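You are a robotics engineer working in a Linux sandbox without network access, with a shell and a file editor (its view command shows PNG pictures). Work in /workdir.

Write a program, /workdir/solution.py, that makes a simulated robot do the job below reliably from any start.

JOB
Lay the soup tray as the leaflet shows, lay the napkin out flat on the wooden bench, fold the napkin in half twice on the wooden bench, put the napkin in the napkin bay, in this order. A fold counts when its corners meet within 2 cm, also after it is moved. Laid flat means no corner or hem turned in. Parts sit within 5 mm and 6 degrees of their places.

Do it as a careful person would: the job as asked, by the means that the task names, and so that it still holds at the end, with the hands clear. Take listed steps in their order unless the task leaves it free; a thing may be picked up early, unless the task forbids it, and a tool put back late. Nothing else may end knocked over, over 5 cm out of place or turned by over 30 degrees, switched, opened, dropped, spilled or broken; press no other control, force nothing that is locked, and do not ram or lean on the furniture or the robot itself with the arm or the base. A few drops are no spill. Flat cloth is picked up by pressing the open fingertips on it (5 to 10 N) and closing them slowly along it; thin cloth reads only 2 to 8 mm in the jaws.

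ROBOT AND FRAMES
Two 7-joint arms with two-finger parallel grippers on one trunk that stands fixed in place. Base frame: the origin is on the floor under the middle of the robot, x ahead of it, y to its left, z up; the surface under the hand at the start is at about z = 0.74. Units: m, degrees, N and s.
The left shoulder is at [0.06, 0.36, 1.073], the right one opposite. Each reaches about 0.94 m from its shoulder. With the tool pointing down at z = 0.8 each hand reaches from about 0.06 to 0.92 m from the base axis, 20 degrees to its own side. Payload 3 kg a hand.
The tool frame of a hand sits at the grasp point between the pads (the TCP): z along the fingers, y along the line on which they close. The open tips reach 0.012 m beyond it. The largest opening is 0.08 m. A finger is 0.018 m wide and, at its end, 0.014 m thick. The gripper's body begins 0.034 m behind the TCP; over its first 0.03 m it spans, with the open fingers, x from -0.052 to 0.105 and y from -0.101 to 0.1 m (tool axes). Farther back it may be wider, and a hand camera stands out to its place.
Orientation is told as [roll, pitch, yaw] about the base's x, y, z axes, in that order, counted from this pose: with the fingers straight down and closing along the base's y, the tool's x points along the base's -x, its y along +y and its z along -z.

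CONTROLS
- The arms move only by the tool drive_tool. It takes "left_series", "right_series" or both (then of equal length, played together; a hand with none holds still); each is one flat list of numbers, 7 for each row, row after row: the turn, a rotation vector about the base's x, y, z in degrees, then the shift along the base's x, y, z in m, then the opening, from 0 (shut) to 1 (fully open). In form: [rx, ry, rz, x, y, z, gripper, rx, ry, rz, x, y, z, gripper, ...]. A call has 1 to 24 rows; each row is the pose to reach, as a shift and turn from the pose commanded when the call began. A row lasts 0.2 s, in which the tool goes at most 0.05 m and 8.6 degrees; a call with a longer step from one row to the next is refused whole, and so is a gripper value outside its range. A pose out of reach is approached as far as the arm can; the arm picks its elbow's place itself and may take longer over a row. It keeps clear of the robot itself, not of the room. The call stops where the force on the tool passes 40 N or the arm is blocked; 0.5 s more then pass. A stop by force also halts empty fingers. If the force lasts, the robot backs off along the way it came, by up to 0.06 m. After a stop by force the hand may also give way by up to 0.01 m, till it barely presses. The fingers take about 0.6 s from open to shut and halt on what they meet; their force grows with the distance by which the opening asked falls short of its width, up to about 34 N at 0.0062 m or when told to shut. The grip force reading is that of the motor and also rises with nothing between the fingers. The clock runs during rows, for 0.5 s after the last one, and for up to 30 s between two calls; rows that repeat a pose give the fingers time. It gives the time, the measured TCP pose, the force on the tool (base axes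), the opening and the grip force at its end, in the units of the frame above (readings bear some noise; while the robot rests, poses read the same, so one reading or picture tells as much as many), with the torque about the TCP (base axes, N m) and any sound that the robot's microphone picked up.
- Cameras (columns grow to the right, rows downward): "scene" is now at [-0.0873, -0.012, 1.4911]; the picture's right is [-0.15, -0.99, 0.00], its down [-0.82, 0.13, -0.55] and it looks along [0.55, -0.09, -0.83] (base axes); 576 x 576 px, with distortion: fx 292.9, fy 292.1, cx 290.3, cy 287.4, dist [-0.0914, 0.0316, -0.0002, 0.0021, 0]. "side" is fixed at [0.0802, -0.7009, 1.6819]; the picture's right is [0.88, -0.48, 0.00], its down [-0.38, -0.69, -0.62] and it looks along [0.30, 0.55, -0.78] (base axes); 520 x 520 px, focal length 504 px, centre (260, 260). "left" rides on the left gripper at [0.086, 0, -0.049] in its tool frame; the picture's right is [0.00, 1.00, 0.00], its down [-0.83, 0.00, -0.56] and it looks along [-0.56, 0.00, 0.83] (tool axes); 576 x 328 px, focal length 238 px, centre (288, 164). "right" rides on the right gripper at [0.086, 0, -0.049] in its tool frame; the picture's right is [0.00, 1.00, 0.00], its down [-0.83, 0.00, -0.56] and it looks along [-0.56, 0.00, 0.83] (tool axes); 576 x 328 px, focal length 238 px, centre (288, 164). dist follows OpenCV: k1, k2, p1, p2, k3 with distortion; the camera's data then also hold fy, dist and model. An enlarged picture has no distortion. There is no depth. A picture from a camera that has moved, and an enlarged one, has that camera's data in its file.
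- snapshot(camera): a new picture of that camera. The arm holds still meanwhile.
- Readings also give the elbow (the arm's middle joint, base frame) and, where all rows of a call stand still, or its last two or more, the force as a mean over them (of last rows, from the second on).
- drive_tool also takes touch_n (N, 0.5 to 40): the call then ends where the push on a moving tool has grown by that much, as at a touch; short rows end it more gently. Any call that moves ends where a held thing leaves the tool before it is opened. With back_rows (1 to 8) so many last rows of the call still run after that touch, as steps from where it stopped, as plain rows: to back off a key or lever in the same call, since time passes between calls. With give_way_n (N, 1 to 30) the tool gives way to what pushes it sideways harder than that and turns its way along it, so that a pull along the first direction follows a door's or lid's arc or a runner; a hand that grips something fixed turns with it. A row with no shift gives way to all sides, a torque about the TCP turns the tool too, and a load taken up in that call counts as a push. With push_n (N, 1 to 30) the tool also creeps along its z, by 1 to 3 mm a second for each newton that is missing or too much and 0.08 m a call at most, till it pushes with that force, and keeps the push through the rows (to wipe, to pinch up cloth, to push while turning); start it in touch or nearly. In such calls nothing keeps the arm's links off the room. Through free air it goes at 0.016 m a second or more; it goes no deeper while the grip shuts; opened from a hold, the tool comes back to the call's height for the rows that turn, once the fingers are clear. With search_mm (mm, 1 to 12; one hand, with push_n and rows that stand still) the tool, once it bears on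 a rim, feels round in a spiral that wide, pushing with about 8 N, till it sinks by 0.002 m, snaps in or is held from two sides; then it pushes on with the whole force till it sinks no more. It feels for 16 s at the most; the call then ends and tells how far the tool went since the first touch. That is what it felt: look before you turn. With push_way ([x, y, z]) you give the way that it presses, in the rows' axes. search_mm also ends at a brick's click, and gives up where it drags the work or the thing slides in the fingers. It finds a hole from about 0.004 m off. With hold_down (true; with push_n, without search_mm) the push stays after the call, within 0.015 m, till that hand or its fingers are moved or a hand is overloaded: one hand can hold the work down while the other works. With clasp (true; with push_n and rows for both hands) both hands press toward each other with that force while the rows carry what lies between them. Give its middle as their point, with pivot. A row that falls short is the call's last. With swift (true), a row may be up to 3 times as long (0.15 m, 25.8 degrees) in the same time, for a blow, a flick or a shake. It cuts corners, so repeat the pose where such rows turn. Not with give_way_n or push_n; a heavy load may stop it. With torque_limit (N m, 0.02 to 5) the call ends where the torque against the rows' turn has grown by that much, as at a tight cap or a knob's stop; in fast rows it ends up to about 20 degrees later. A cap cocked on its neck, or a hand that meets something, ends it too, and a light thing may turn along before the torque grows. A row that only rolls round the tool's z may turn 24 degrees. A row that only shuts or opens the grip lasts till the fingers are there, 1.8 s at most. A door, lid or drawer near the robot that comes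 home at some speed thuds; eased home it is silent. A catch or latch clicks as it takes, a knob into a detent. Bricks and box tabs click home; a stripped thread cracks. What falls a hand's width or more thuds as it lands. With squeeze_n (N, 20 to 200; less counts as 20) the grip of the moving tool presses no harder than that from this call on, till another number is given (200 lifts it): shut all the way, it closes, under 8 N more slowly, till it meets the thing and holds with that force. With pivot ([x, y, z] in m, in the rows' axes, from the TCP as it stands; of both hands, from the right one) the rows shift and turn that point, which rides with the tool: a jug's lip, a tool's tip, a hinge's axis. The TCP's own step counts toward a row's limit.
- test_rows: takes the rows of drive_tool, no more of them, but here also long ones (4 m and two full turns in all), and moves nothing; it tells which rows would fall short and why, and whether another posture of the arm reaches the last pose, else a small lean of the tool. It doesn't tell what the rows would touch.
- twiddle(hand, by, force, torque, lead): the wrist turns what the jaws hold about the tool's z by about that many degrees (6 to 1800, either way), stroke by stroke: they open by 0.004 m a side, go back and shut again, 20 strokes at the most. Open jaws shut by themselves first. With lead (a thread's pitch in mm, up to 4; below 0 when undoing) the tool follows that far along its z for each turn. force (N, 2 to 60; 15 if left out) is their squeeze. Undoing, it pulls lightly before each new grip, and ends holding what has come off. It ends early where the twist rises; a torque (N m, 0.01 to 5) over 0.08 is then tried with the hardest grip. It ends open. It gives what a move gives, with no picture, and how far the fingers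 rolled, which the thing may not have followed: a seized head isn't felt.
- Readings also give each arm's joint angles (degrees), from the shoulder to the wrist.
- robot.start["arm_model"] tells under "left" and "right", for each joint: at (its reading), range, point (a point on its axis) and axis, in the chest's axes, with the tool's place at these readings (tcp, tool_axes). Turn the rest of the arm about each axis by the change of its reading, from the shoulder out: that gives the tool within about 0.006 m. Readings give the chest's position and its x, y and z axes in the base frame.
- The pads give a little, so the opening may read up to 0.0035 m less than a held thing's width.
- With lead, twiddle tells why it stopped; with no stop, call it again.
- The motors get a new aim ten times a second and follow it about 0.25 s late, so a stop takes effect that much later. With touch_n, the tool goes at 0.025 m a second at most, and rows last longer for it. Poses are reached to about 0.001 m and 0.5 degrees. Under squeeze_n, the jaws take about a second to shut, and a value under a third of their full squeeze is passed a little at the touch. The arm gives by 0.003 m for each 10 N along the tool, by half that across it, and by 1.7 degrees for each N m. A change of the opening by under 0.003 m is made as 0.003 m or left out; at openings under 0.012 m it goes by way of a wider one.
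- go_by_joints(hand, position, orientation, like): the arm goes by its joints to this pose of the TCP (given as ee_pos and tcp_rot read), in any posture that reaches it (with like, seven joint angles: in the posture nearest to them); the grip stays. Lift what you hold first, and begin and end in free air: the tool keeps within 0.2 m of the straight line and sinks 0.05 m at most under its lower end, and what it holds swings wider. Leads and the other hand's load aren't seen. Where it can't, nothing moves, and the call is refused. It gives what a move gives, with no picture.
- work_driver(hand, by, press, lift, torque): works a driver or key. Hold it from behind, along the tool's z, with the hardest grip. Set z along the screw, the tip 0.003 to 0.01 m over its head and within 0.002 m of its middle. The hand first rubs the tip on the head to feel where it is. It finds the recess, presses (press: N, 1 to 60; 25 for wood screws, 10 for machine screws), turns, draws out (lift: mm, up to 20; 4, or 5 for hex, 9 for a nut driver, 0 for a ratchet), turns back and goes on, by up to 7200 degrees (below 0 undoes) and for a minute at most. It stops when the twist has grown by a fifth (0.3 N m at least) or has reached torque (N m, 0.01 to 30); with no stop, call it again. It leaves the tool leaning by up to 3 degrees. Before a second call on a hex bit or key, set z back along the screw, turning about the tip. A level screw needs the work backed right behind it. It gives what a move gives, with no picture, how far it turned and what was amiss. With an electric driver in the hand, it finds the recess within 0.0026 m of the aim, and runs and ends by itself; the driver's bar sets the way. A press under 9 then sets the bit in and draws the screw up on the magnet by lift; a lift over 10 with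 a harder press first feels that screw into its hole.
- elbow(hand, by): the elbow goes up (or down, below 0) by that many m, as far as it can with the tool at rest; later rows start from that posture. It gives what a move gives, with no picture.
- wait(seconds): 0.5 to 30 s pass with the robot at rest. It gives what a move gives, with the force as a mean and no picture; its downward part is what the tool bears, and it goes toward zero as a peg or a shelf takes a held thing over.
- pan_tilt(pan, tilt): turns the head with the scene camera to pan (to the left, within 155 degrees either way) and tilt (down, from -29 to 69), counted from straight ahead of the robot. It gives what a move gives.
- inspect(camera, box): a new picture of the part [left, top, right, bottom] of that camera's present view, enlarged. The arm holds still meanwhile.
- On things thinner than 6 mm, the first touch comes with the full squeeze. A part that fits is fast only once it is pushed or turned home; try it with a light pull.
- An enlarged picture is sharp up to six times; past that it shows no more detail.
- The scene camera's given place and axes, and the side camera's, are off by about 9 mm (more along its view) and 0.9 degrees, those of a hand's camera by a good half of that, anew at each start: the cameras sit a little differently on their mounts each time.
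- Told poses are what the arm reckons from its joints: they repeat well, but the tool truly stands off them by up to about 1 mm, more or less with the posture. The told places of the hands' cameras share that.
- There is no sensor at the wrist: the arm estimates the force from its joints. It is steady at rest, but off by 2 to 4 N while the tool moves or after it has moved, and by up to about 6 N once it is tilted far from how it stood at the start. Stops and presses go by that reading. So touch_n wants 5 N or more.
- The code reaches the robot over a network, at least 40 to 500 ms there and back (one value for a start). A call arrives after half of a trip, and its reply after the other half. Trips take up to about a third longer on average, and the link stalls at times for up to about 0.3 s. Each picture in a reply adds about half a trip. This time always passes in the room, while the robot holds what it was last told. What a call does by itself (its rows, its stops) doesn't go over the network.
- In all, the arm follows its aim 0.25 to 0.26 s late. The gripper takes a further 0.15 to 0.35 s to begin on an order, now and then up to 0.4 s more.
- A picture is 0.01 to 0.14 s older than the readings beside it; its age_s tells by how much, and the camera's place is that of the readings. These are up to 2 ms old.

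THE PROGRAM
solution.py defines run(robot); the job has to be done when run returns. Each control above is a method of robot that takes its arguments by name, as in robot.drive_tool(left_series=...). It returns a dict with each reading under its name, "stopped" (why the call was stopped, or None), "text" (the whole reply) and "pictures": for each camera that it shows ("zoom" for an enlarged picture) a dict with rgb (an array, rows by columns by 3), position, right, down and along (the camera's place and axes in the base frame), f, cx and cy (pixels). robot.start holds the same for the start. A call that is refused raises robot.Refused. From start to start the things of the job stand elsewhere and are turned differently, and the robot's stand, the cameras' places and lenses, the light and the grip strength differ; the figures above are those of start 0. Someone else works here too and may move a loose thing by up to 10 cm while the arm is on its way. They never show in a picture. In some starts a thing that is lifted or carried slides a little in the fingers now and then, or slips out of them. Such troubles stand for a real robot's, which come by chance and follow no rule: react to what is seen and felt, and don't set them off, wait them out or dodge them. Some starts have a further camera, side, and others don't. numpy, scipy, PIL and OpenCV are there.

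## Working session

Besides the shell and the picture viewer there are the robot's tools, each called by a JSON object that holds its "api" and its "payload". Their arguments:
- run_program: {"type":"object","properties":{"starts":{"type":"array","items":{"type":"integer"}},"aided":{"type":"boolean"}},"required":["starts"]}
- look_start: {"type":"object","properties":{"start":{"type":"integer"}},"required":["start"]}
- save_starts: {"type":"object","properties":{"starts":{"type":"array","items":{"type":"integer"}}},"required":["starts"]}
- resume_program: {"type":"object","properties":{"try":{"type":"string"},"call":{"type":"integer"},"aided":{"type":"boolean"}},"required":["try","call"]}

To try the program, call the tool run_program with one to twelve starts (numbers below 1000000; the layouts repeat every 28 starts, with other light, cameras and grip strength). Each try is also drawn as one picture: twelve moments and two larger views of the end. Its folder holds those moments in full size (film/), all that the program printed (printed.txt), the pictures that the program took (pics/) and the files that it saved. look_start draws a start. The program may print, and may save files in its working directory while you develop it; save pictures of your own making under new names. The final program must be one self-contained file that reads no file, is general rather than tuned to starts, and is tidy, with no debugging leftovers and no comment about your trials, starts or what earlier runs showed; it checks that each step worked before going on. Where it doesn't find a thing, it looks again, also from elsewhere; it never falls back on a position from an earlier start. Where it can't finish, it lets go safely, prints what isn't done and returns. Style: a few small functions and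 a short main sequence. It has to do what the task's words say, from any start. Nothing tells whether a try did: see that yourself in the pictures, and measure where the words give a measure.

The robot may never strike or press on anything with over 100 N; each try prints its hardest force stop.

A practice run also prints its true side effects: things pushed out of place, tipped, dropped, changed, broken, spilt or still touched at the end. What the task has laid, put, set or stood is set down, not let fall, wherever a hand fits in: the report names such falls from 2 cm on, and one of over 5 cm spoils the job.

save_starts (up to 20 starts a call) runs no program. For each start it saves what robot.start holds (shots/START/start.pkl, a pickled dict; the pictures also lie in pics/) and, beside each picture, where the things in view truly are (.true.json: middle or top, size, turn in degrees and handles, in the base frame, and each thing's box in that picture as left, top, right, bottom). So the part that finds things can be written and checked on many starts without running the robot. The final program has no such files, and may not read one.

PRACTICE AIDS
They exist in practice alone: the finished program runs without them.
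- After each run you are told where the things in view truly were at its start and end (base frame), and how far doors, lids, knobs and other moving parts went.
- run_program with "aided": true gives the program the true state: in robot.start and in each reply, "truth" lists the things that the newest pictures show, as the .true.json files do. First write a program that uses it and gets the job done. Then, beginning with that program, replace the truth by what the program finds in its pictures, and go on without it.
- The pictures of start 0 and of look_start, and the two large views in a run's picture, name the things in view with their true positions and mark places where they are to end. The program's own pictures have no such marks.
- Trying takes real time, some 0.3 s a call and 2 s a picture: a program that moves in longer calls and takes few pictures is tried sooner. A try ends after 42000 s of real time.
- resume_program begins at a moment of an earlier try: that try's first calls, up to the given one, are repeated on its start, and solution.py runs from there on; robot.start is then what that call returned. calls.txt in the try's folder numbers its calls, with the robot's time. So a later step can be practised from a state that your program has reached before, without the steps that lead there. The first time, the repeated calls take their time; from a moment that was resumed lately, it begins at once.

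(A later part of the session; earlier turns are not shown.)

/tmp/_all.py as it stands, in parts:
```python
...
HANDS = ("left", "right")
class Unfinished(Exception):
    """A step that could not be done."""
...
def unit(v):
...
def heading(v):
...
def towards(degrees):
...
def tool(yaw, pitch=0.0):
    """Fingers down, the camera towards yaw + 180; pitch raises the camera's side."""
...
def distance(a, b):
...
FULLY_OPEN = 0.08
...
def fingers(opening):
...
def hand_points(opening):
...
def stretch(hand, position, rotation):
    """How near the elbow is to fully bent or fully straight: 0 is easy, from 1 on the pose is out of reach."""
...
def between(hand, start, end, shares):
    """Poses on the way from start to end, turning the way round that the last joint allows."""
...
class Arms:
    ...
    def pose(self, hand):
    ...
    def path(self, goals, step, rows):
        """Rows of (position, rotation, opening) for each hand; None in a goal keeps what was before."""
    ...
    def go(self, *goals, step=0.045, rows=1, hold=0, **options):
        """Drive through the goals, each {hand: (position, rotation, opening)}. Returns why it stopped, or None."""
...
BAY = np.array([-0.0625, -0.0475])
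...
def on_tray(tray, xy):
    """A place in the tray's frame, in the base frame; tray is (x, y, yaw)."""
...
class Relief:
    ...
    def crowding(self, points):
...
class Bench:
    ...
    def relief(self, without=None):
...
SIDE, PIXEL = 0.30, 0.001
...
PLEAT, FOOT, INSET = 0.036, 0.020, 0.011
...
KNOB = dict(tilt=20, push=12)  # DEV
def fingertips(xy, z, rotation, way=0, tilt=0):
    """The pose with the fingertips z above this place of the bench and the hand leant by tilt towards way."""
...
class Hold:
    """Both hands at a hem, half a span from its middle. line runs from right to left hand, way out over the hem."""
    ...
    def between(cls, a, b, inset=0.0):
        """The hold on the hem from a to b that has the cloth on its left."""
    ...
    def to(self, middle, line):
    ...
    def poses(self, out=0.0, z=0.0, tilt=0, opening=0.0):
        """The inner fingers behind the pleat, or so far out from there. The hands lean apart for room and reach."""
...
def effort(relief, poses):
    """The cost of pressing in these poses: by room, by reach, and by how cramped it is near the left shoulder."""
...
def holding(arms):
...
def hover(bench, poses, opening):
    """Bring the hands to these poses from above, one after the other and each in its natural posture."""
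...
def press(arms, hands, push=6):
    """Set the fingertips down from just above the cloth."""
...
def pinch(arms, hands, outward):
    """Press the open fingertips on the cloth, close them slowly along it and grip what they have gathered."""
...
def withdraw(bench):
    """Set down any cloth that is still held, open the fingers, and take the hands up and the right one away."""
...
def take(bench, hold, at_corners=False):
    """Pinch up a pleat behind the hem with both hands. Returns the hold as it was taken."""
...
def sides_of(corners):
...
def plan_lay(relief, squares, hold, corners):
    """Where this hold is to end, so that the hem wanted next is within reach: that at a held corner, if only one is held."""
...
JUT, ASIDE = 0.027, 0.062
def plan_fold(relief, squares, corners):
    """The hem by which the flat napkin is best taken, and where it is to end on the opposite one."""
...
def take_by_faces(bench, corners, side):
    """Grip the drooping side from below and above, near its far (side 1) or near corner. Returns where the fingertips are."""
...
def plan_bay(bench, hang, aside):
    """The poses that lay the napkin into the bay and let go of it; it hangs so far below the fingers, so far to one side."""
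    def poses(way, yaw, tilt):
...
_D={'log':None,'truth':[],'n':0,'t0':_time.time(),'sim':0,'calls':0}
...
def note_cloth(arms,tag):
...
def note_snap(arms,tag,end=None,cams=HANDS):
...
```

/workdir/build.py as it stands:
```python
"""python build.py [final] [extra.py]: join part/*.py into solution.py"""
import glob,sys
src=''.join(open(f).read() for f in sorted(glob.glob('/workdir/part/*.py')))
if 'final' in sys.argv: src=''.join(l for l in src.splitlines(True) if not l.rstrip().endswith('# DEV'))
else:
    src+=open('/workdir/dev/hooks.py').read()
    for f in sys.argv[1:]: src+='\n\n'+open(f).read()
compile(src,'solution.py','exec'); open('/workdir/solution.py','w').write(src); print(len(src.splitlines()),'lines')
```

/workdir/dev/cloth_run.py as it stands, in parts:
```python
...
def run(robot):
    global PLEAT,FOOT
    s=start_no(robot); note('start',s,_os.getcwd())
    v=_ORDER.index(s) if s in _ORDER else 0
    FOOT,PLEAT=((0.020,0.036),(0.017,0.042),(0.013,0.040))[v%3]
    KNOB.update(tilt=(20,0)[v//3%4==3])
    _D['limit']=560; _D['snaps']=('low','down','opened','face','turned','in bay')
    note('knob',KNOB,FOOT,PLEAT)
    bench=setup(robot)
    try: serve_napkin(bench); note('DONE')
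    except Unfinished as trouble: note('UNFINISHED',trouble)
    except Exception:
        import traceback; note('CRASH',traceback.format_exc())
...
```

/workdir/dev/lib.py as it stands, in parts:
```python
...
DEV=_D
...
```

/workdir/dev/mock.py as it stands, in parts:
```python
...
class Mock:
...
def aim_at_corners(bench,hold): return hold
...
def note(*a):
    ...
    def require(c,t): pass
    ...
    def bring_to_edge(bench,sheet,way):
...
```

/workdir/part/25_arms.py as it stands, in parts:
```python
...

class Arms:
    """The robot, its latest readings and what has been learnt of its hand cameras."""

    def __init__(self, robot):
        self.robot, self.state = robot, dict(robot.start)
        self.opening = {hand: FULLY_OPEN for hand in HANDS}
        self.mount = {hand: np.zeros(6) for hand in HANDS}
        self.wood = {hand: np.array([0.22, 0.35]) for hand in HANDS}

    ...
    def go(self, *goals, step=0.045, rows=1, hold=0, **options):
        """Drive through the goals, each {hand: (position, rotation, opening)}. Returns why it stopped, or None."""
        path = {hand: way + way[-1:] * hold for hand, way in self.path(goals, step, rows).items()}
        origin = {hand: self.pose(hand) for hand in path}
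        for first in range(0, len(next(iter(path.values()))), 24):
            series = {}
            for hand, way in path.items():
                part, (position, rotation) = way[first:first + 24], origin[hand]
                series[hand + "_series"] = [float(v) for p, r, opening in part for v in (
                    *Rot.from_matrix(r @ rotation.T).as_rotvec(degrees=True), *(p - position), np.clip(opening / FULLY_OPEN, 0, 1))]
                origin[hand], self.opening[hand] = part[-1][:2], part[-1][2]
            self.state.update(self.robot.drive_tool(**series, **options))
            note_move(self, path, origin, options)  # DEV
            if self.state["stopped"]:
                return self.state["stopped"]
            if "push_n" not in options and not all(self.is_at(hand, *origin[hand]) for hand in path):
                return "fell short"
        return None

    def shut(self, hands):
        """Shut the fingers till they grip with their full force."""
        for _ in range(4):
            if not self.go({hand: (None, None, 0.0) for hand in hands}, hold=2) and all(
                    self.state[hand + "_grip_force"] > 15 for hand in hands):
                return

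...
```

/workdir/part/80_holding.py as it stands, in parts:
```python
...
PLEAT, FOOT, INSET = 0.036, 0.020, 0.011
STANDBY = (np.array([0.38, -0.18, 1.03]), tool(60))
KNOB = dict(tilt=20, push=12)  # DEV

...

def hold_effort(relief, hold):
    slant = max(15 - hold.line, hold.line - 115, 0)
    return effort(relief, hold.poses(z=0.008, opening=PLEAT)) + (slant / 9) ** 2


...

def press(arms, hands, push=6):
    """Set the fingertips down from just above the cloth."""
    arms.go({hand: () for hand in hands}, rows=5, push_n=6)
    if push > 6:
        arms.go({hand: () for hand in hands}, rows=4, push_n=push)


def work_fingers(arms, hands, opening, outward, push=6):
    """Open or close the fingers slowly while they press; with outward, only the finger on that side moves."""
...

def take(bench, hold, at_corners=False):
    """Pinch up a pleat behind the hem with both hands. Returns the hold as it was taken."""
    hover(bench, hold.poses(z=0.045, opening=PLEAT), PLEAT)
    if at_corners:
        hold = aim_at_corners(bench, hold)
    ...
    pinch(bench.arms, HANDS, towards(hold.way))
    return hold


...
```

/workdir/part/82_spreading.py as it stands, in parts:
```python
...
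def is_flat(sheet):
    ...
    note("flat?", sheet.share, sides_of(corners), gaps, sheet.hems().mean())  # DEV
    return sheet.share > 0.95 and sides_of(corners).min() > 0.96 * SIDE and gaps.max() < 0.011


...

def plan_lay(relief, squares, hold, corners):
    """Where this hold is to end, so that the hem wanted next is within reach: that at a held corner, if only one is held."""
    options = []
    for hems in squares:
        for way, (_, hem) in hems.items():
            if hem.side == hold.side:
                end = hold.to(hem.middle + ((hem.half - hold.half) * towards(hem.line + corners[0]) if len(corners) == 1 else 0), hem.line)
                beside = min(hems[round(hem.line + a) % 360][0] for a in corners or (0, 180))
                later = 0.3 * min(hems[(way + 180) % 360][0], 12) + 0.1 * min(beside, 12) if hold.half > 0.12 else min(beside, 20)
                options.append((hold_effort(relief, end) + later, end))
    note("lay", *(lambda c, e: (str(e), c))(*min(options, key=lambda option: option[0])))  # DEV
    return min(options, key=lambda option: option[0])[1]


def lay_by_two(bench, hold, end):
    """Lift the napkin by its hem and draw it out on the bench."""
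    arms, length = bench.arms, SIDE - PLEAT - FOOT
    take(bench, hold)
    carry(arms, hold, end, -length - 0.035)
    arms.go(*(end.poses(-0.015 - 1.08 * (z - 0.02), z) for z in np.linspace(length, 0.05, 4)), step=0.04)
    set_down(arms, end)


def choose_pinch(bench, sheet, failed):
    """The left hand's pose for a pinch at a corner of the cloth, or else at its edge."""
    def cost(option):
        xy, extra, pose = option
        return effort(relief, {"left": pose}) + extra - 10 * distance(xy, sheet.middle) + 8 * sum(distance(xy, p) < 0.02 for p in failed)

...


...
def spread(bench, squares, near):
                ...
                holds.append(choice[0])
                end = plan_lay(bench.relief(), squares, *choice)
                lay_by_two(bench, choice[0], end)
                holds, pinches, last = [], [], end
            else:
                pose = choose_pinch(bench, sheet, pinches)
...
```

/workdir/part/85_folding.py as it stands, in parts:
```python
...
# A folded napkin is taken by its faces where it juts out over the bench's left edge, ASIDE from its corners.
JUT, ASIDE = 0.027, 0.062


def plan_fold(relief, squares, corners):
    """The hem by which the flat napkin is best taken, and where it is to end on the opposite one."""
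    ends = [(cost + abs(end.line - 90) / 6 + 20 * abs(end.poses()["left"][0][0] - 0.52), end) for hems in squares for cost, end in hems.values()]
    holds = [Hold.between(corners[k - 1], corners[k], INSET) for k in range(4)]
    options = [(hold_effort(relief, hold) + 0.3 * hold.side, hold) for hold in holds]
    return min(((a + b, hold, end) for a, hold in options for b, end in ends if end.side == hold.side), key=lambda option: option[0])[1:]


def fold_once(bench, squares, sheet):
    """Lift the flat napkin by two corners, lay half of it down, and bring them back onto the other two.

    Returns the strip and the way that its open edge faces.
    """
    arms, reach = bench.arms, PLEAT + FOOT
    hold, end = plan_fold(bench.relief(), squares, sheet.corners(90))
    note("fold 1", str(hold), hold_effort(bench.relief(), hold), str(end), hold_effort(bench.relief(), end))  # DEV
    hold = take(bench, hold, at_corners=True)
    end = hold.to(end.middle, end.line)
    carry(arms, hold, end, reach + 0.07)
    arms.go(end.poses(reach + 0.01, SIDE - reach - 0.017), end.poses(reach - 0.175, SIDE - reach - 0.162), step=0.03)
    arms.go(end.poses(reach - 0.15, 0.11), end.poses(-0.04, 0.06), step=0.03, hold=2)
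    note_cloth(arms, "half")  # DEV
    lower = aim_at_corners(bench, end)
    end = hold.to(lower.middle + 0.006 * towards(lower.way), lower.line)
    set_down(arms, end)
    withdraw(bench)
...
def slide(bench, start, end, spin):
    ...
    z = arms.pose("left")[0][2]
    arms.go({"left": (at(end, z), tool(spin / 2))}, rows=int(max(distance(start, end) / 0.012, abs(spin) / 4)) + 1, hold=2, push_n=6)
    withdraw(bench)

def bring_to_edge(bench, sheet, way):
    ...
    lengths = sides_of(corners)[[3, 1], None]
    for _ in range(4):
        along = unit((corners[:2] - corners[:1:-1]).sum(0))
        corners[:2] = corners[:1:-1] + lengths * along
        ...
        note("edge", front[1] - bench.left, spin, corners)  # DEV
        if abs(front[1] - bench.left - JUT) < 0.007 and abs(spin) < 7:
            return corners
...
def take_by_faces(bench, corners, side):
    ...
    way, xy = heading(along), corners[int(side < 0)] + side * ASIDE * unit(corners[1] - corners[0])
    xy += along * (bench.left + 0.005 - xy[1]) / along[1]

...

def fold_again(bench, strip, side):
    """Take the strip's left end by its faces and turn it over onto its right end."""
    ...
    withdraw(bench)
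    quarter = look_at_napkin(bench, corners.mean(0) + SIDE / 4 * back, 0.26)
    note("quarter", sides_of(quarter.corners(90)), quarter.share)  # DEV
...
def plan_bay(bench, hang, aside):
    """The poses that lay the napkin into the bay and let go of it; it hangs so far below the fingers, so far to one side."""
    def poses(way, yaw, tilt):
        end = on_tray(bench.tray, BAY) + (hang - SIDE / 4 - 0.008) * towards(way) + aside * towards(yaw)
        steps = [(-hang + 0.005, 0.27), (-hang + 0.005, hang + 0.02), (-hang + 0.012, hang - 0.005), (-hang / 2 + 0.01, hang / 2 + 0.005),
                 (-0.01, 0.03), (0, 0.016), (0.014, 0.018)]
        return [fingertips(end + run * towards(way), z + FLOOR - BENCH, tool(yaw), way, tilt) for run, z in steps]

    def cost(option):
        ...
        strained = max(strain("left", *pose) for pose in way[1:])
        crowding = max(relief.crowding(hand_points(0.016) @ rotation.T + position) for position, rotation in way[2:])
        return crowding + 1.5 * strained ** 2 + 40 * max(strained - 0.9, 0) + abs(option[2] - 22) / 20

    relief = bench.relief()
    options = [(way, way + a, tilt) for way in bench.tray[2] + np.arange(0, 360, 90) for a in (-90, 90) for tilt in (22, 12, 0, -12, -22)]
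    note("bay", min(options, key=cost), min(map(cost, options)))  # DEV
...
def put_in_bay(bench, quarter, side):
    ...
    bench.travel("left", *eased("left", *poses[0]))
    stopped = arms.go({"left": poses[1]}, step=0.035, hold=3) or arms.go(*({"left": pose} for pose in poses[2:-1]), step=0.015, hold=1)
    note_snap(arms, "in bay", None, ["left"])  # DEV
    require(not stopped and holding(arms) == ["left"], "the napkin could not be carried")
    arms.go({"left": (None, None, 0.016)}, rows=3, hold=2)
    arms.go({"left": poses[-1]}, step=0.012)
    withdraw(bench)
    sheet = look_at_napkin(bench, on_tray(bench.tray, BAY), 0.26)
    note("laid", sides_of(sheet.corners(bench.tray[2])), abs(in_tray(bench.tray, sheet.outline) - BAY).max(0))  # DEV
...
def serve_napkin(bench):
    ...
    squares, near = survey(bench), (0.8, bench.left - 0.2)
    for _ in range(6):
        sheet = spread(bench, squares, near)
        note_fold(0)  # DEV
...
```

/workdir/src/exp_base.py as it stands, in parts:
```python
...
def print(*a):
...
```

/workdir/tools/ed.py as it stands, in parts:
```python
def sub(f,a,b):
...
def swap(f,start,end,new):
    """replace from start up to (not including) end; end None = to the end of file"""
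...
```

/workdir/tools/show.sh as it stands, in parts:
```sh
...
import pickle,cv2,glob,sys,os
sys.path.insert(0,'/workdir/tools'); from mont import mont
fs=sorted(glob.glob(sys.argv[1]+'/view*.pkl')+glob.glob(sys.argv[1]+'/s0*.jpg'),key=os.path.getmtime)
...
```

```bash
cd /workdir; cat > dev/t17.py <<'EOF'
import re,glob,sys,ast,numpy as np
R=[]
for f in sorted(glob.glob('/workdir/runs/%s_start*/log.txt'%sys.argv[1])):
    L=open(f).read().splitlines(); K=None; pend=None; first=True
    for l in L:
        if l.startswith(' sheet') and ' K ' in l:
            K=np.array(ast.literal_eval(l.split(' K ')[1]))/1000; sh=float(l.split('share ')[1].split()[0])
            if pend: R.append(pend+[sh]); pend=None
        m=re.match(r'by one (\S+) \(\[(\S+) (\S+)\] (\S+)\)',l)
        if m: pend=[f.split('start')[1].split('/')[0],first,int(1000*np.linalg.norm(K[:,:2]-[float(m[2]),float(m[3])],axis=1).min()),float(m[4])<3.5]
        if l.startswith('TROUBLE'): pend=None
        if l.startswith('  pinched') and pend and not l.startswith('  pinched (0 '): first=False
print([ (r[0],r[2],r[3],r[4]) for r in R if r[1]])
for name,sel in (('corner',lambda r:r[2]<42),('other',lambda r:r[2]>=42)):
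    v=[r[4] for r in R if sel(r)]; print(name,len(v),np.percentile(v,[10,50,90]),'tip flagged',sum(r[3] for r in R if sel(r)))
EOF
python dev/t17.py 060
```

```text
[('0', 20, True, 0.416), ('1', 31, True, 0.463), ('11', 31, True, 0.551), ('12', 27, True, 0.525), ('13', 28, True, 0.475), ('15', 27, False, 0.269), ('21', 31, True, 0.42), ('23', 28, False, 0.254), ('25', 20, True, 0.438), ('3', 31, True, 0.597), ('5', 31, False, 0.276), ('6', 32, True, 0.387)]
corner 68 [0.2847 0.3855 0.5106] tip flagged 35
other 16 [0.242  0.3155 0.382 ] tip flagged 4
```

```bash
cd /workdir; cat tools/ed.py; python - <<'EOF'
import sys; sys.path.insert(0,'/workdir/tools')
from ed import sub,swap
sub('25_arms','''    def shut(self, hands):''','''    def can_follow(self, goals):
        """Whether the arms could go through these goals from where they are."""
        series = {hand + "_series": as_rows(self.pose(hand), [(*goal[hand], 0) for goal in goals]) for hand in goals[0]}
        return "every row is in reach" in self.robot.test_rows(**series)["text"]

    def shut(self, hands):''')
sub('25_arms','''                part, (position, rotation) = way[first:first + 24], origin[hand]
                series[hand + "_series"] = [float(v) for p, r, opening in part for v in (
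                    *Rot.from_matrix(r @ rotation.T).as_rotvec(degrees=True), *(p - position), np.clip(opening / FULLY_OPEN, 0, 1))]
''','''                part = way[first:first + 24]
                series[hand + "_series"] = as_rows(origin[hand], part)
''')
sub('25_arms','''class Arms:''','''def as_rows(origin, way):
    """The numbers for drive_tool that lead from the origin's pose through these (position, rotation, opening)."""
    return [float(value) for position, rotation, opening in way for value in (
        *Rot.from_matrix(rotation @ origin[1].T).as_rotvec(degrees=True), *(position - origin[0]), np.clip(opening / FULLY_OPEN, 0, 1))]


class Arms:''')

sub('80_holding','''KNOB = dict(tilt=20, push=12)  # DEV''','''KNOB = dict(tilt=20, push=12, bias=0, aim=0.012)  # DEV''')
sub('80_holding','''def hold_effort(relief, hold):
    slant = max(15 - hold.line, hold.line - 115, 0)
    return effort(relief, hold.poses(z=0.008, opening=PLEAT)) + (slant / 9) ** 2
''','''def crossing(hold, out=0.0):
    """The cost of the right arm's coming near the left one, with the hands so far out from this hold."""
    x, y = hold.middle + (out - PLEAT - FOOT) * towards(hold.way)
    excess = [(y - 0.26 - 0.0042 * hold.line) / 0.025, (x - 0.56 - 0.006 * hold.line) / 0.03, (20 - hold.line) / 20, (hold.line - 120) / 20]
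    return np.sum(np.maximum(excess, 0) ** 2)


def hold_effort(relief, hold):
    return effort(relief, hold.poses(z=0.008, opening=PLEAT)) + crossing(hold)


def hang_effort(hold, out):
    """The cost of holding the napkin up so far out from this hold."""
    stretched = max(stretch(hand, *pose) for hand, pose in hold.poses(out, HANG).items())
    return 40 * max(stretched - 0.75, 0) + crossing(hold, out) / 2
''')
sub('80_holding','''STANDBY = ''','''HANG = SIDE - PLEAT - FOOT + 0.035
STANDBY = ''')
sub('80_holding','''def press(arms, hands, push=6):
    """Set the fingertips down from just above the cloth."""
    arms.go({hand: () for hand in hands}, rows=5, push_n=6)
    if push > 6:
        arms.go({hand: () for hand in hands}, rows=4, push_n=push)


def work_fingers(arms, hands, opening, outward, push=6):''','''def press(arms, hands, push=7):
    """Let the fingertips sink from just above the cloth till they bear on it."""
    for rows in (5, 3, 3, 3, 3):
        before = [arms.pose(hand)[0][2] for hand in hands]
        arms.go({hand: () for hand in hands}, rows=rows, push_n=7)
        if all(z - arms.pose(hand)[0][2] < 0.0015 or arms.state[hand + "_contact_force"][2] > 6 for z, hand in zip(before, hands)):
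            break
    if push > 7:
        arms.go({hand: () for hand in hands}, rows=4, push_n=push)


def work_fingers(arms, hands, opening, outward, push=7):''')
swap('80_holding','def take(bench, hold',None,'''def take(arms, hold):
    """Pinch up a pleat behind the hem with both hands, from just above it."""
    require(not arms.go(hold.poses(z=0.012, opening=PLEAT), hold=1), "the hands cannot get to the napkin")
    pinch(arms, HANDS, towards(hold.way))


def carrying(hold, end, out):
    """The poses that lift the napkin till it hangs free, and bring it so far out from where the hold is to end."""
    start, goal = hold.middle - 0.08 * towards(hold.way), end.middle + out * towards(end.way)
    shares = np.linspace(0, 1, int(max(abs(end.line - hold.line) / 15, distance(start, goal) / 0.08)) + 2)
    return [hold.poses(z=0.04)] + [end.to(start + s * (goal - start), hold.line + s * (end.line - hold.line)).poses(z=HANG) for s in shares]


def choose_end(arms, hold, ends, out):
    """The first of these ends to which the arms, now above the hold, can carry the napkin by way of so far out."""
    tried = []
    for end in ends:
        if len(tried) < 12 and all(distance(end.middle, other.middle) > 0.04 or abs(end.line - other.line) > 15 for other in tried):
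            tried.append(end)
            if arms.can_follow([hold.poses(z=0.005), *carrying(hold, end, out), end.poses(out / 2, 0.15), end.poses(z=0.005)]):
                note("lay", str(end), len(tried))  # DEV
                return end
    raise Unfinished("the arms cannot lay the napkin from this hold")


def carry(arms, hold, end, out):
    """Carry the napkin to where it is laid from; if that fails, take it back over where it lay."""
    stopped = arms.go(*carrying(hold, end, out), step=0.04, hold=3)
    note_cloth(arms, "hang")  # DEV
    if stopped or holding(arms) != list(HANDS):
        arms.go(*carrying(hold, end, out)[1::-1], step=0.04)
        raise Unfinished("the napkin could not be carried")


def set_down(arms, end):
    """Set the held hem down with its foot outwards, and draw the pleat flat again with the outer fingers."""
    tilt = -KNOB["tilt"]
    stopped = arms.go(end.poses(-0.008, 0.032, tilt), end.poses(0, 0.022, tilt), end.poses(0, 0.011, tilt), end.poses(0, 0.007, -KNOB["bias"]), step=0.02, hold=1)
    note_snap(arms, "low")  # DEV
    require(not stopped and holding(arms) == list(HANDS), "the napkin could not be set down")
    press(arms, HANDS, KNOB["push"])
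    note_snap(arms, "down", end)  # DEV
    work_fingers(arms, HANDS, PLEAT + 0.004, towards(end.way), KNOB["push"])
    note_snap(arms, "opened", end)  # DEV
''')

sub('82_spreading','''    return sheet.share > 0.95 and sides_of(corners).min() > 0.96 * SIDE and gaps.max() < 0.011''','''    return sheet.share > 0.94 and sides_of(corners).min() > 0.93 * SIDE and gaps.max() < 0.011 and sheet.hems().mean() > 0.8''')
swap('82_spreading','def plan_lay(','def choose_pinch','''def plan_lay(relief, squares, hold, corners):
    """Where this hold may end, best first, so that the hem wanted next is within reach: that at a held corner, if only one is held."""
    options = []
    for hems in squares:
        for way, (_, hem) in hems.items():
            if hem.side == hold.side:
                end = hold.to(hem.middle + ((hem.half - hold.half) * towards(hem.line + corners[0]) if len(corners) == 1 else 0), hem.line)
                beside = min(hems[round(hem.line + a) % 360][0] for a in corners or (0, 180))
                later = 0.3 * min(hems[(way + 180) % 360][0], 12) + 0.1 * min(beside, 12) if hold.half > 0.12 else 0.6 * min(beside, 16)
                options.append((hold_effort(relief, end) + hang_effort(end, -HANG) + later, end))
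    options.sort(key=lambda option: option[0])
    note("ends", [(str(e), c) for c, e in options[:1]])  # DEV
    return [end for cost, end in options if cost < 25]


def lay_by_two(bench, hold, ends):
    """Lift the napkin by its hem and draw it out on the bench. Returns where the hold ended."""
    arms = bench.arms
    hover(bench, hold.poses(z=0.045, opening=PLEAT), PLEAT)
    end = choose_end(arms, hold, ends, -HANG)
    take(arms, hold)
    carry(arms, hold, end, -HANG)
    arms.go(*(end.poses(-0.015 - 1.08 * (z - 0.02), z) for z in np.linspace(HANG - 0.035, 0.05, 4)), step=0.04)
    set_down(arms, end)
    return end


''')
sub('82_spreading','''                end = plan_lay(bench.relief(), squares, *choice)
                lay_by_two(bench, choice[0], end)
                holds, pinches, last = [], [], end
''','''                last = lay_by_two(bench, choice[0], plan_lay(bench.relief(), squares, *choice))
                holds, pinches = [], []
''')

sub('85_folding','JUT, ASIDE = 0.027, 0.062','JUT, ASIDE = 0.024, 0.055')
swap('85_folding','def plan_fold(','    arms.go(end.poses(reach + 0.01','''def plan_fold(relief, squares, corners):
    """The hem by which the flat napkin is best taken, and where it may end on the opposite one, best first."""
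    ends = [(cost + hang_effort(end, -0.12) + abs(end.line - 90) / 6 + 20 * abs(end.poses()["left"][0][0] - 0.52), end)
            for hems in squares for cost, end in hems.values() if cost < 15]
    ends.sort(key=lambda option: option[0])
    holds = [Hold.between(corners[k - 1], corners[k], INSET) for k in range(4)]
    hold = min(holds, key=lambda hold: hold_effort(relief, hold) + next((cost for cost, end in ends if end.side == hold.side), 99))
    return hold, [end for _, end in ends if end.side == hold.side]


def fold_once(bench, squares, sheet):
    """Lift the flat napkin by two corners, lay half of it down, and bring them back onto the other two.

    Returns the strip and the way that its open edge faces.
    """
    arms, reach = bench.arms, PLEAT + FOOT
    hold, ends = plan_fold(bench.relief(), squares, sheet.corners(90))
    note("fold 1", str(hold), hold_effort(bench.relief(), hold), str(ends[0]), hold_effort(bench.relief(), ends[0]))  # DEV
    hover(bench, hold.poses(z=0.045, opening=PLEAT), PLEAT)
    hold = aim_at_corners(bench, hold)
    taut = Hold(hold.middle, hold.line, hold.side, min(hold.half + 0.003, SIDE / 2 - INSET))
    end = choose_end(arms, hold, [taut.to(end.middle, end.line) for end in ends], reach + 0.07)
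    take(arms, hold)
    carry(arms, hold, end, reach + 0.07)
''')
sub('85_folding','''    end = hold.to(lower.middle + 0.006 * towards(lower.way), lower.line)''','''    end = end.to(lower.middle + KNOB["aim"] * towards(lower.way), lower.line)''')
sub('85_folding','hold=2, push_n=6)\n    withdraw','hold=2, push_n=7)\n    withdraw')
sub('85_folding','JUT) < 0.007 and','JUT) < 0.005 and')
sub('85_folding','''    for _ in range(4):
        along = unit(''','''    for _ in range(6):
        along = unit(''')
sub('85_folding','bench.left + 0.005 - xy[1]','bench.left + 0.004 - xy[1]')
swap('85_folding','def fold_again(','    quarter = look_at','''def let_slip(bench, pose):
    """Open the fingers wide under the napkin's edge and draw them away along their length."""
    bench.arms.go({"left": (*pose, 0.046)}, rows=4, hold=2)
    note_cloth(bench.arms, "open")  # DEV
    bench.arms.go({"left": (pose[0] - 0.03 * pose[1][:, 2], pose[1])}, step=0.012, hold=1)
    withdraw(bench)


def fold_again(bench, strip, side):
    """Take the strip's left end by its faces and roll it over onto its right end."""
    arms, corners = bench.arms, bring_to_edge(bench, strip, 90)
    start, back = take_by_faces(bench, corners, side), unit((corners[:1:-1] - corners[:2]).sum(0))
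    way, end = heading(back), 2 * (corners.mean(0) - start) @ back - 0.002
    arc = [fingertips(start + run * back, z, tool(way + 90), way, tilt) for run, z, tilt in (
        (0.01, 0.02, -56), (0.04, 0.05, -25), (0.09, 0.07, 10), (0.14, 0.07, 35), (0.2, 0.055, 40), (end, 0.035, 40))]
    note("arc", bench.relief().crowding(hand_points(0.046) @ arc[-1][1].T + arc[-1][0]))  # DEV
    stopped = arms.go(*({"left": pose} for pose in arc), step=0.02, hold=1)
    note_snap(arms, "turned", None, ["left"])  # DEV
    require(not stopped and holding(arms) == ["left"], "the napkin could not be turned over")
    let_slip(bench, arc[-1])
''')
sub('85_folding','''        end = on_tray(bench.tray, BAY) + (hang - SIDE / 4 - 0.008) * towards(way) + aside * towards(yaw)
        steps = [(-hang + 0.005, 0.27), (-hang + 0.005, hang + 0.02), (-hang + 0.012, hang - 0.005), (-hang / 2 + 0.01, hang / 2 + 0.005),
                 (-0.01, 0.03), (0, 0.016), (0.014, 0.018)]
''','''        end = on_tray(bench.tray, BAY) + (hang - SIDE / 4 - 0.004) * towards(way) + aside * towards(yaw)
        steps = [(-hang + 0.005, 0.27), (-hang + 0.005, hang + 0.02), (-hang + 0.012, hang - 0.005), (-hang / 2 + 0.01, hang / 2 + 0.012),
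                 (0, 0.025 + max(tilt, 0) / 2000)]
''')
sub('85_folding','hand_points(0.016) @ rotation.T + position) for position, rotation in way[2:])','hand_points(0.046) @ rotation.T + position) for position, rotation in way[2:])')
sub('85_folding','abs(option[2] - 22) / 20','(40 - option[2]) / 8')
sub('85_folding','for tilt in (22, 12, 0, -12, -22)]','for tilt in (40, 33, 26, 18, 10, 0, -12)]')
sub('85_folding','for pose in poses[2:-1]), step=0.015','for pose in poses[2:]), step=0.015')
sub('85_folding','''    arms.go({"left": (None, None, 0.016)}, rows=3, hold=2)
    arms.go({"left": poses[-1]}, step=0.012)
    withdraw(bench)
''','''    let_slip(bench, poses[-1])
''')
sub('85_folding','"""The poses that lay the napkin into the bay and let go of it;','"""The poses that lay the napkin into the bay;')
EOF
cat dev/plan2.py; cat dev/mock.py | head -50
```

```text
def sub(f,a,b):
    f='/workdir/part/'+f.replace('.py','')+'.py' if '/' not in f else f
    s=open(f).read(); assert s.count(a)==1,(f,a,s.count(a)); open(f,'w').write(s.replace(a,b))
def swap(f,start,end,new):
    """replace from start up to (not including) end; end None = to the end of file"""
    f='/workdir/part/'+f.replace('.py','')+'.py' if '/' not in f else f
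    s=open(f).read(); assert s.count(start)==1,(f,start,s.count(start)); i=s.index(start); j=len(s) if end is None else s.index(end,i+1)
    open(f,'w').write(s[:i]+new+s[j:])
exec(open('/workdir/dev/lib.py').read())
def true_bench(s):
    T={t['name']:t for t in truth(s)}
    b=Bench(None); tr,lf,be=T['soup tray'],T['tray leaflet'],T['wooden bench']
    b.tray=np.r_[tr['centre'][:2],tr['yaw']]; b.leaflet=np.r_[lf['centre'][:2]-.0965*towards(lf['yaw']+90),lf['yaw']+90]
    b.front=be['top'][0]-.40; b.left=be['top'][1]+.69
    for step in LAYING: b.pieces.append(place_of(b,step))
    return b
if __name__=='__main__':
  for s in map(int,sys.argv[1:]):
    os.environ['OFFLINE']='0'
    b=true_bench(s); t=time.time(); sq=survey(b); print('== %d front %.2f left %.2f tray'%(s,b.front,b.left),b.tray.round(2),len(sq),'%.1fs'%(time.time()-t))
    os.environ['OFFLINE']='1'
    if 'V' in os.environ:
      for side in (-1,1):
        for half,c in ((.08,[0]),(.08,[180]),(.14,[0,180])): print(side,c,end=' '); plan_lay(b.relief(),sq,Hold((0,0),90,side,half),c)
    else:
      os.environ['OFFLINE']='0'; out=[]
      _n=note
      def note(*a): out.append(a)
      for side in (-1,1):
        for half,c in ((.08,[0]),(.08,[180]),(.14,[0,180])): plan_lay(b.relief(),sq,Hold((0,0),90,side,half),c)
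      print('   ',*['%s/%.1f'%(a[1].split(']')[1].split()[0],a[2]) for a in out],end=' | '); out=[]
      for side in (-1,1):
        ends=[(cost+abs(end.line-90)/6+20*abs(end.poses()["left"][0][0]-0.52),end) for hems in sq for cost,end in hems.values() if end.side==side]
        c,e=min(ends,key=lambda o:o[0]); print(e.middle.round(2),round(e.line),'%.1f'%c,end=' ')
      for aside in (.014,-.014): plan_bay(b,.126,aside)
      print('| bay',*[(round(a[1][0]),round(a[1][1]-a[1][0]),a[1][2],round(a[2],1)) for a in out]); note=_n
"""mock.py RUN [extra.py]: run the cloth steps on a kinematic stand-in that replays RUN's napkin views"""
import sys; ARGS=sys.argv[1:]; sys.argv=sys.argv[:1]
import os; os.environ['OFFLINE']=os.environ.get('V','0')
exec(open('/workdir/dev/sheets.py').read())
class Mock:
    class Refused(Exception): pass
    def __init__(self,s):
        self.start=pickle.load(open('/workdir/shots/%d/start.pkl'%s,'rb')); self.s=dict(self.start); self.s['stopped']=None; self.n=0
    def drive_tool(self,**k):
        self.n+=1
        for h in HANDS:
            if h+'_series' in k:
                r=np.array(k[h+'_series']).reshape(-1,7); assert 1<=len(r)<=24
                d=np.diff(np.vstack([np.zeros(7),r]),axis=0); assert np.linalg.norm(d[:,3:6],axis=1).max()<=0.05,d
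                R=Rot.from_rotvec(np.vstack([np.zeros(3),r[:,:3]]),degrees=True); assert np.degrees((R[1:]*R[:-1].inv()).magnitude()).max()<=8.6
                self.s[h+'_ee_pos']=list(np.array(self.s[h+'_ee_pos'])+r[-1,3:6])
                self.s[h+'_tcp_rot']=list((R[-1]*Rot.from_euler('xyz',self.s[h+'_tcp_rot'],degrees=True)).as_euler('xyz',degrees=True))
                self.s[h+'_gripper_width']=max(0.002,r[-1,6]*.08); self.s[h+'_grip_force']=30*(r[-1,6]==0)
                self.s['time_s']+=len(r)*.2/2+.3
        return dict(self.s)
    def go_by_joints(self,hand,position,orientation,like):
        self.s[hand+'_ee_pos'],self.s[hand+'_tcp_rot']=position,orientation; return dict(self.s)
    def snapshot(self,camera): return dict(self.s,truth=DEV['truth'])
    def pan_tilt(self,**k): return dict(self.s)
    def wait(self,**k): return dict(self.s)
RUN=ARGS[0]; S=int(RUN.split('start')[1])%28
for f in ARGS[1:]: exec(open(f).read())
_seq=[d for d in sheets(RUN) if d['share']>0.06]
def look_at_napkin(bench,xy,span=0.42):
    d=_seq.pop(0) if len(_seq)>1 else _seq[0]
    sh=Sheet(getview(RUN,d['n']),d['mid'],BENCH+.001); note_sheet(sh); return sh
def aim_at_corners(bench,hold): return hold
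def setup(robot):
    bench=Bench(Arms(robot)); b=pickle.load(open(rundir(RUN)+'/bench.pkl','rb'))
    bench.tray,bench.leaflet,bench.front,bench.left=b['tray'],b['leaflet'],b['front'],b['left']
    for step in LAYING: bench.pieces.append(place_of(bench,step))
    return bench
_note=note
def note(*a):
    if a and a[0] in('CRASH','UNFINISHED'): print(*a)
    else: _note(*a)
if 'NOREQ' in os.environ:
    def require(c,t): pass
    _bte=bring_to_edge
    def bring_to_edge(bench,sheet,way):
        try: return _bte(bench,sheet,way)
        except Unfinished:
            L=.3 if way==90 else .15; y=bench.left+JUT
            return np.array([[.58,y],[.43,y],[.43,y-L],[.58,y-L]])
r=Mock(S); t=time.time(); run(r); print('ok',r.n,'calls',round(time.time()-t),'s; views left',len(_seq))
```

```bash
cd /workdir; python - <<'EOF'
s=open('dev/plan2.py').read()
s=s[:s.index("    if 'V' in os.environ")]+"""    os.environ['OFFLINE']='0'; out=[]
    _n=note
    def note(*a): out.append(a)
    for side in (-1,1):
        for half,c in ((.06,[]),(.08,[0]),(.08,[180]),(.14,[0,180])): plan_lay(b.relief(),sq,Hold((0,0),90,side,half),c)
    print('   ',*['%s,%s,L%s/%.1f'%(*[v[:4] for v in a[1][0][0][2:].replace(']','').split()[:3]],a[1][0][1]) for a in out]); out=[]
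    for aside in (.02,-.02): plan_bay(b,.126,aside)
    print('    bay',*[(round(a[1][0]),round(a[1][1]-a[1][0]),a[1][2],round(a[2],1)) for a in out],'t %.1f'%(time.time()-t)); note=_n
"""
open('dev/plan2.py','w').write(s)
s=open('dev/mock.py').read()
s=s.replace("    def pan_tilt","    def test_rows(self,**k):\n        assert all(len(v)<=24*7 for v in k.values()); return dict(text='every row is in reach')\n    def pan_tilt")
open('dev/mock.py','w').write(s)
s=open('dev/cloth_run.py').read()
a=s.index("    FOOT,PLEAT=(("); b=s.index("    note('knob'")
s=s[:a]+"""    KNOB.update(push=(12,16)[v%2],bias=(0,0.8)[v%2])
    _D['limit']=520; _D['snaps']=('opened','face','turned','in bay')
"""+s[b:]
open('dev/cloth_run.py','w').write(s)
EOF
python dev/plan2.py 0 1 3 5 6 11 12 13 15 21 23 25; NOREQ=1 timeout 250 python dev/mock.py 060_start3 dev/cloth_run.py | tail -12
```

```text
== 0 front 0.23 left 0.59 tray [  0.44  -0.11 179.  ] 260 1.2s
    0.61,0.26,L90/1.1 0.59,0.26,L80/9.6 0.61,0.25,L100/0.3 0.69,0.21,L50/0.6 0.44,0.38,L50/3.8 0.46,0.42,L20/6.6 0.46,0.38,L40/2.1 0.47,0.40,L50/0.6
    bay (449, -90, 40, np.float64(0.0)) (449, -90, 40, np.float64(0.0)) t 13.2
== 1 front 0.23 left 0.49 tray [   0.44   -0.15 -178.  ] 161 1.2s
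    0.58,0.26,L100/0.2 0.58,0.13,L30/1.8 0.62,0.23,L110/0.1 0.66,0.10,L30/0.4 0.50,0.35,L10/1.7 0.48,0.39,L20/1.5 0.44,0.17,L100/1.0 0.53,0.36,L30/0.3
    bay (92, -90, 40, np.float64(0.0)) (92, -90, 40, np.float64(0.0)) t 9.0
== 3 front 0.28 left 0.54 tray [  0.49  -0.07 -87.  ] 73 0.5s
    0.63,0.28,L90/1.5 0.61,0.34,L90/12.4 0.63,0.22,L90/0.7 0.68,0.28,L80/1.3 0.41,0.33,L80/3.8 0.39,0.39,L80/10.5 0.43,0.25,L90/2.8 0.41,0.33,L80/0.9
    bay (93, -90, 40, np.float64(0.0)) (93, -90, 40, np.float64(0.0)) t 5.0
== 5 front 0.23 left 0.59 tray [  0.42  -0.1  -95.  ] 77 0.7s
    0.58,0.26,L60/9.6 0.56,0.31,L90/9.7 0.59,0.32,L100/6.0 0.60,0.23,L70/4.2 0.38,0.43,L60/15.8 0.40,0.45,L50/15.3 0.38,0.32,L90/12.6 0.38,0.38,L90/6.4
    bay (85, -90, 40, np.float64(0.0)) (85, -90, 40, np.float64(0.0)) t 5.6
== 6 front 0.23 left 0.59 tray [  0.45  -0.08 -97.  ] 200 1.5s
    0.63,0.28,L90/1.5 0.59,0.31,L80/10.0 0.63,0.22,L90/0.7 0.69,0.21,L50/0.5 0.47,0.40,L50/3.9 0.42,0.36,L80/9.6 0.46,0.38,L40/2.1 0.47,0.40,L50/0.5
    bay (83, -90, 40, np.float64(0.0)) (83, -90, 40, np.float64(0.0)) t 12.6
== 11 front 0.23 left 0.69 tray [  0.44   0.07 -75.  ] 74 0.7s
    0.56,0.46,L90/54.3 0.56,0.51,L90/77.4 0.68,0.29,L50/13.2 0.67,0.40,L70/11.7 0.31,0.48,L80/89.5 0.26,0.51,L90/121.4 0.44,0.43,L70/10.6 0.46,0.48,L70/5.8
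    bay (195, 90, 40, np.float64(0.1)) (105, 90, 40, np.float64(0.9)) t 5.2
== 12 front 0.23 left 0.59 tray [ 0.43 -0.07  5.  ] 159 0.9s
    0.58,0.31,L100/1.4 0.56,0.34,L90/10.1 0.61,0.27,L100/0.9 0.67,0.23,L50/1.7 0.38,0.38,L80/7.6 0.43,0.46,L60/10.7 0.44,0.41,L40/4.8 0.48,0.44,L40/1.3
    bay (185, 90, 40, np.float64(0.3)) (185, 90, 40, np.float64(0.0)) t 9.3
== 13 front 0.23 left 0.59 tray [ 0.46 -0.02 87.  ] 85 0.3s
    0.56,0.33,L90/10.0 0.62,0.36,L70/10.9 0.69,0.25,L80/5.2 0.75,0.28,L70/2.6 0.41,0.36,L80/4.2 0.41,0.46,L70/10.7 0.38,0.32,L90/4.9 0.46,0.38,L70/1.6
    bay (267, -90, 40, np.float64(0.7)) (267, 90, 40, np.float64(0.7)) t 3.1
== 15 front 0.23 left 0.59 tray [  0.43  -0.02 180.  ] 98 0.3s
    0.63,0.30,L80/8.0 0.56,0.36,L90/10.7 0.66,0.27,L90/3.8 0.65,0.33,L80/2.7 0.36,0.33,L90/6.5 0.41,0.46,L70/10.7 0.38,0.32,L90/4.9 0.38,0.41,L80/2.0
    bay (450, -90, 40, np.float64(0.0)) (450, -90, 40, np.float64(0.0)) t 3.4
== 21 front 0.23 left 0.59 tray [  0.45  -0.05 100.  ] 130 0.4s
    0.58,0.33,L100/3.6 0.61,0.33,L60/10.6 0.61,0.27,L100/1.1 0.68,0.30,L80/1.7 0.38,0.31,L90/3.9 0.41,0.44,L70/10.6 0.41,0.30,L90/2.9 0.41,0.41,L70/1.6
    bay (370, -90, 33, np.float64(1.6)) (370, -90, 33, np.float64(1.0)) t 3.9
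== 23 front 0.28 left 0.54 tray [  0.48  -0.16 105.  ] 252 0.7s
    0.63,0.23,L100/0.3 0.62,0.29,L100/7.0 0.64,0.17,L100/0.2 0.70,0.17,L40/0.4 0.54,0.30,L50/0.8 0.51,0.36,L10/1.7 0.51,0.33,L40/0.3 0.48,0.39,L40/0.5
    bay (195, 90, 26, np.float64(2.0)) (195, 90, 26, np.float64(1.8)) t 7.1
== 25 front 0.28 left 0.54 tray [ 0.5  -0.09 95.  ] 95 0.6s
    0.63,0.28,L90/2.2 0.67,0.31,L70/10.8 0.64,0.27,L100/1.2 0.70,0.30,L80/2.1 0.41,0.28,L90/2.8 0.42,0.36,L80/9.6 0.41,0.30,L90/2.9 0.41,0.36,L80/1.1
    bay (185, 90, 26, np.float64(1.8)) (185, 90, 26, np.float64(1.8)) t 4.2
ok 117 calls 8 s; views left 6
```

```bash
cd /workdir; python - <<'EOF'
import sys; sys.path.insert(0,'/workdir/tools')
from ed import sub,swap
swap('82_spreading','''    options = []
    for hems in squares:''','''    options.sort(''','''    options, wide = [], hold.half > 0.12
    places = [(np.cos(np.radians(corners[0])), 0), (0, 5), (-1, 8)] if len(corners) == 1 else [(0, 0), (-1, 3)]
    for hems in squares:
        for way, (cost, hem) in hems.items():
            beside = min(hems[round(hem.line + a) % 360][0] for a in corners or (0, 180))
            later = 0.3 * min(hems[(way + 180) % 360][0], 12) + 0.1 * min(beside, 12) if wide else 0.6 * min(beside, 16)
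            for shift, extra in places[:1 if wide else 3] if hem.side == hold.side and cost < 25 else ():
                end = hold.to(hem.middle + shift * (hem.half - hold.half) * towards(hem.line), hem.line)
                options.append((hold_effort(relief, end) + hang_effort(end, -HANG) + later + extra, end))
''')
EOF
python dev/plan2.py 0 5 11 13; NOREQ=1 timeout 250 python dev/mock.py 060_start3 dev/cloth_run.py | tail -3; python build.py dev/cloth_run.py
```

```text
== 0 front 0.23 left 0.59 tray [  0.44  -0.11 179.  ] 260 0.7s
    0.61,0.26,L90/1.1 0.59,0.26,L80/9.6 0.61,0.25,L100/0.3 0.69,0.21,L50/0.6 0.44,0.38,L50/3.8 0.46,0.42,L20/6.6 0.46,0.38,L40/2.1 0.47,0.40,L50/0.6
    bay (449, -90, 40, np.float64(0.0)) (449, -90, 40, np.float64(0.0)) t 8.9
== 5 front 0.23 left 0.59 tray [  0.42  -0.1  -95.  ] 77 0.3s
    0.59,0.30,L100/8.9 0.56,0.31,L90/9.7 0.59,0.32,L100/6.0 0.60,0.23,L70/4.2 0.38,0.30,L90/15.8 0.40,0.45,L50/15.3 0.38,0.32,L90/12.6 0.38,0.38,L90/6.4
    bay (85, -90, 40, np.float64(0.0)) (85, -90, 40, np.float64(0.0)) t 2.6
== 11 front 0.23 left 0.69 tray [  0.44   0.07 -75.  ] 74 0.3s
    0.67,0.27,L50/15.4 0.68,0.29,L50/21.2 0.68,0.29,L50/13.2 0.67,0.40,L70/11.7 0.44,0.41,L70/13.4 0.44,0.43,L70/18.6 0.44,0.43,L70/10.6 0.46,0.48,L70/5.8
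    bay (195, 90, 40, np.float64(0.1)) (105, 90, 40, np.float64(0.9)) t 3.0
== 13 front 0.23 left 0.59 tray [ 0.46 -0.02 87.  ] 85 0.4s
    0.68,0.25,L90/6.9 0.62,0.36,L70/10.9 0.69,0.25,L80/5.2 0.75,0.28,L70/2.6 0.41,0.36,L80/4.2 0.41,0.46,L70/10.7 0.38,0.32,L90/4.9 0.46,0.38,L70/1.6
    bay (267, -90, 40, np.float64(0.7)) (267, 90, 40, np.float64(0.7)) t 4.3
ok 117 calls 6 s; views left 6
1902 lines
```

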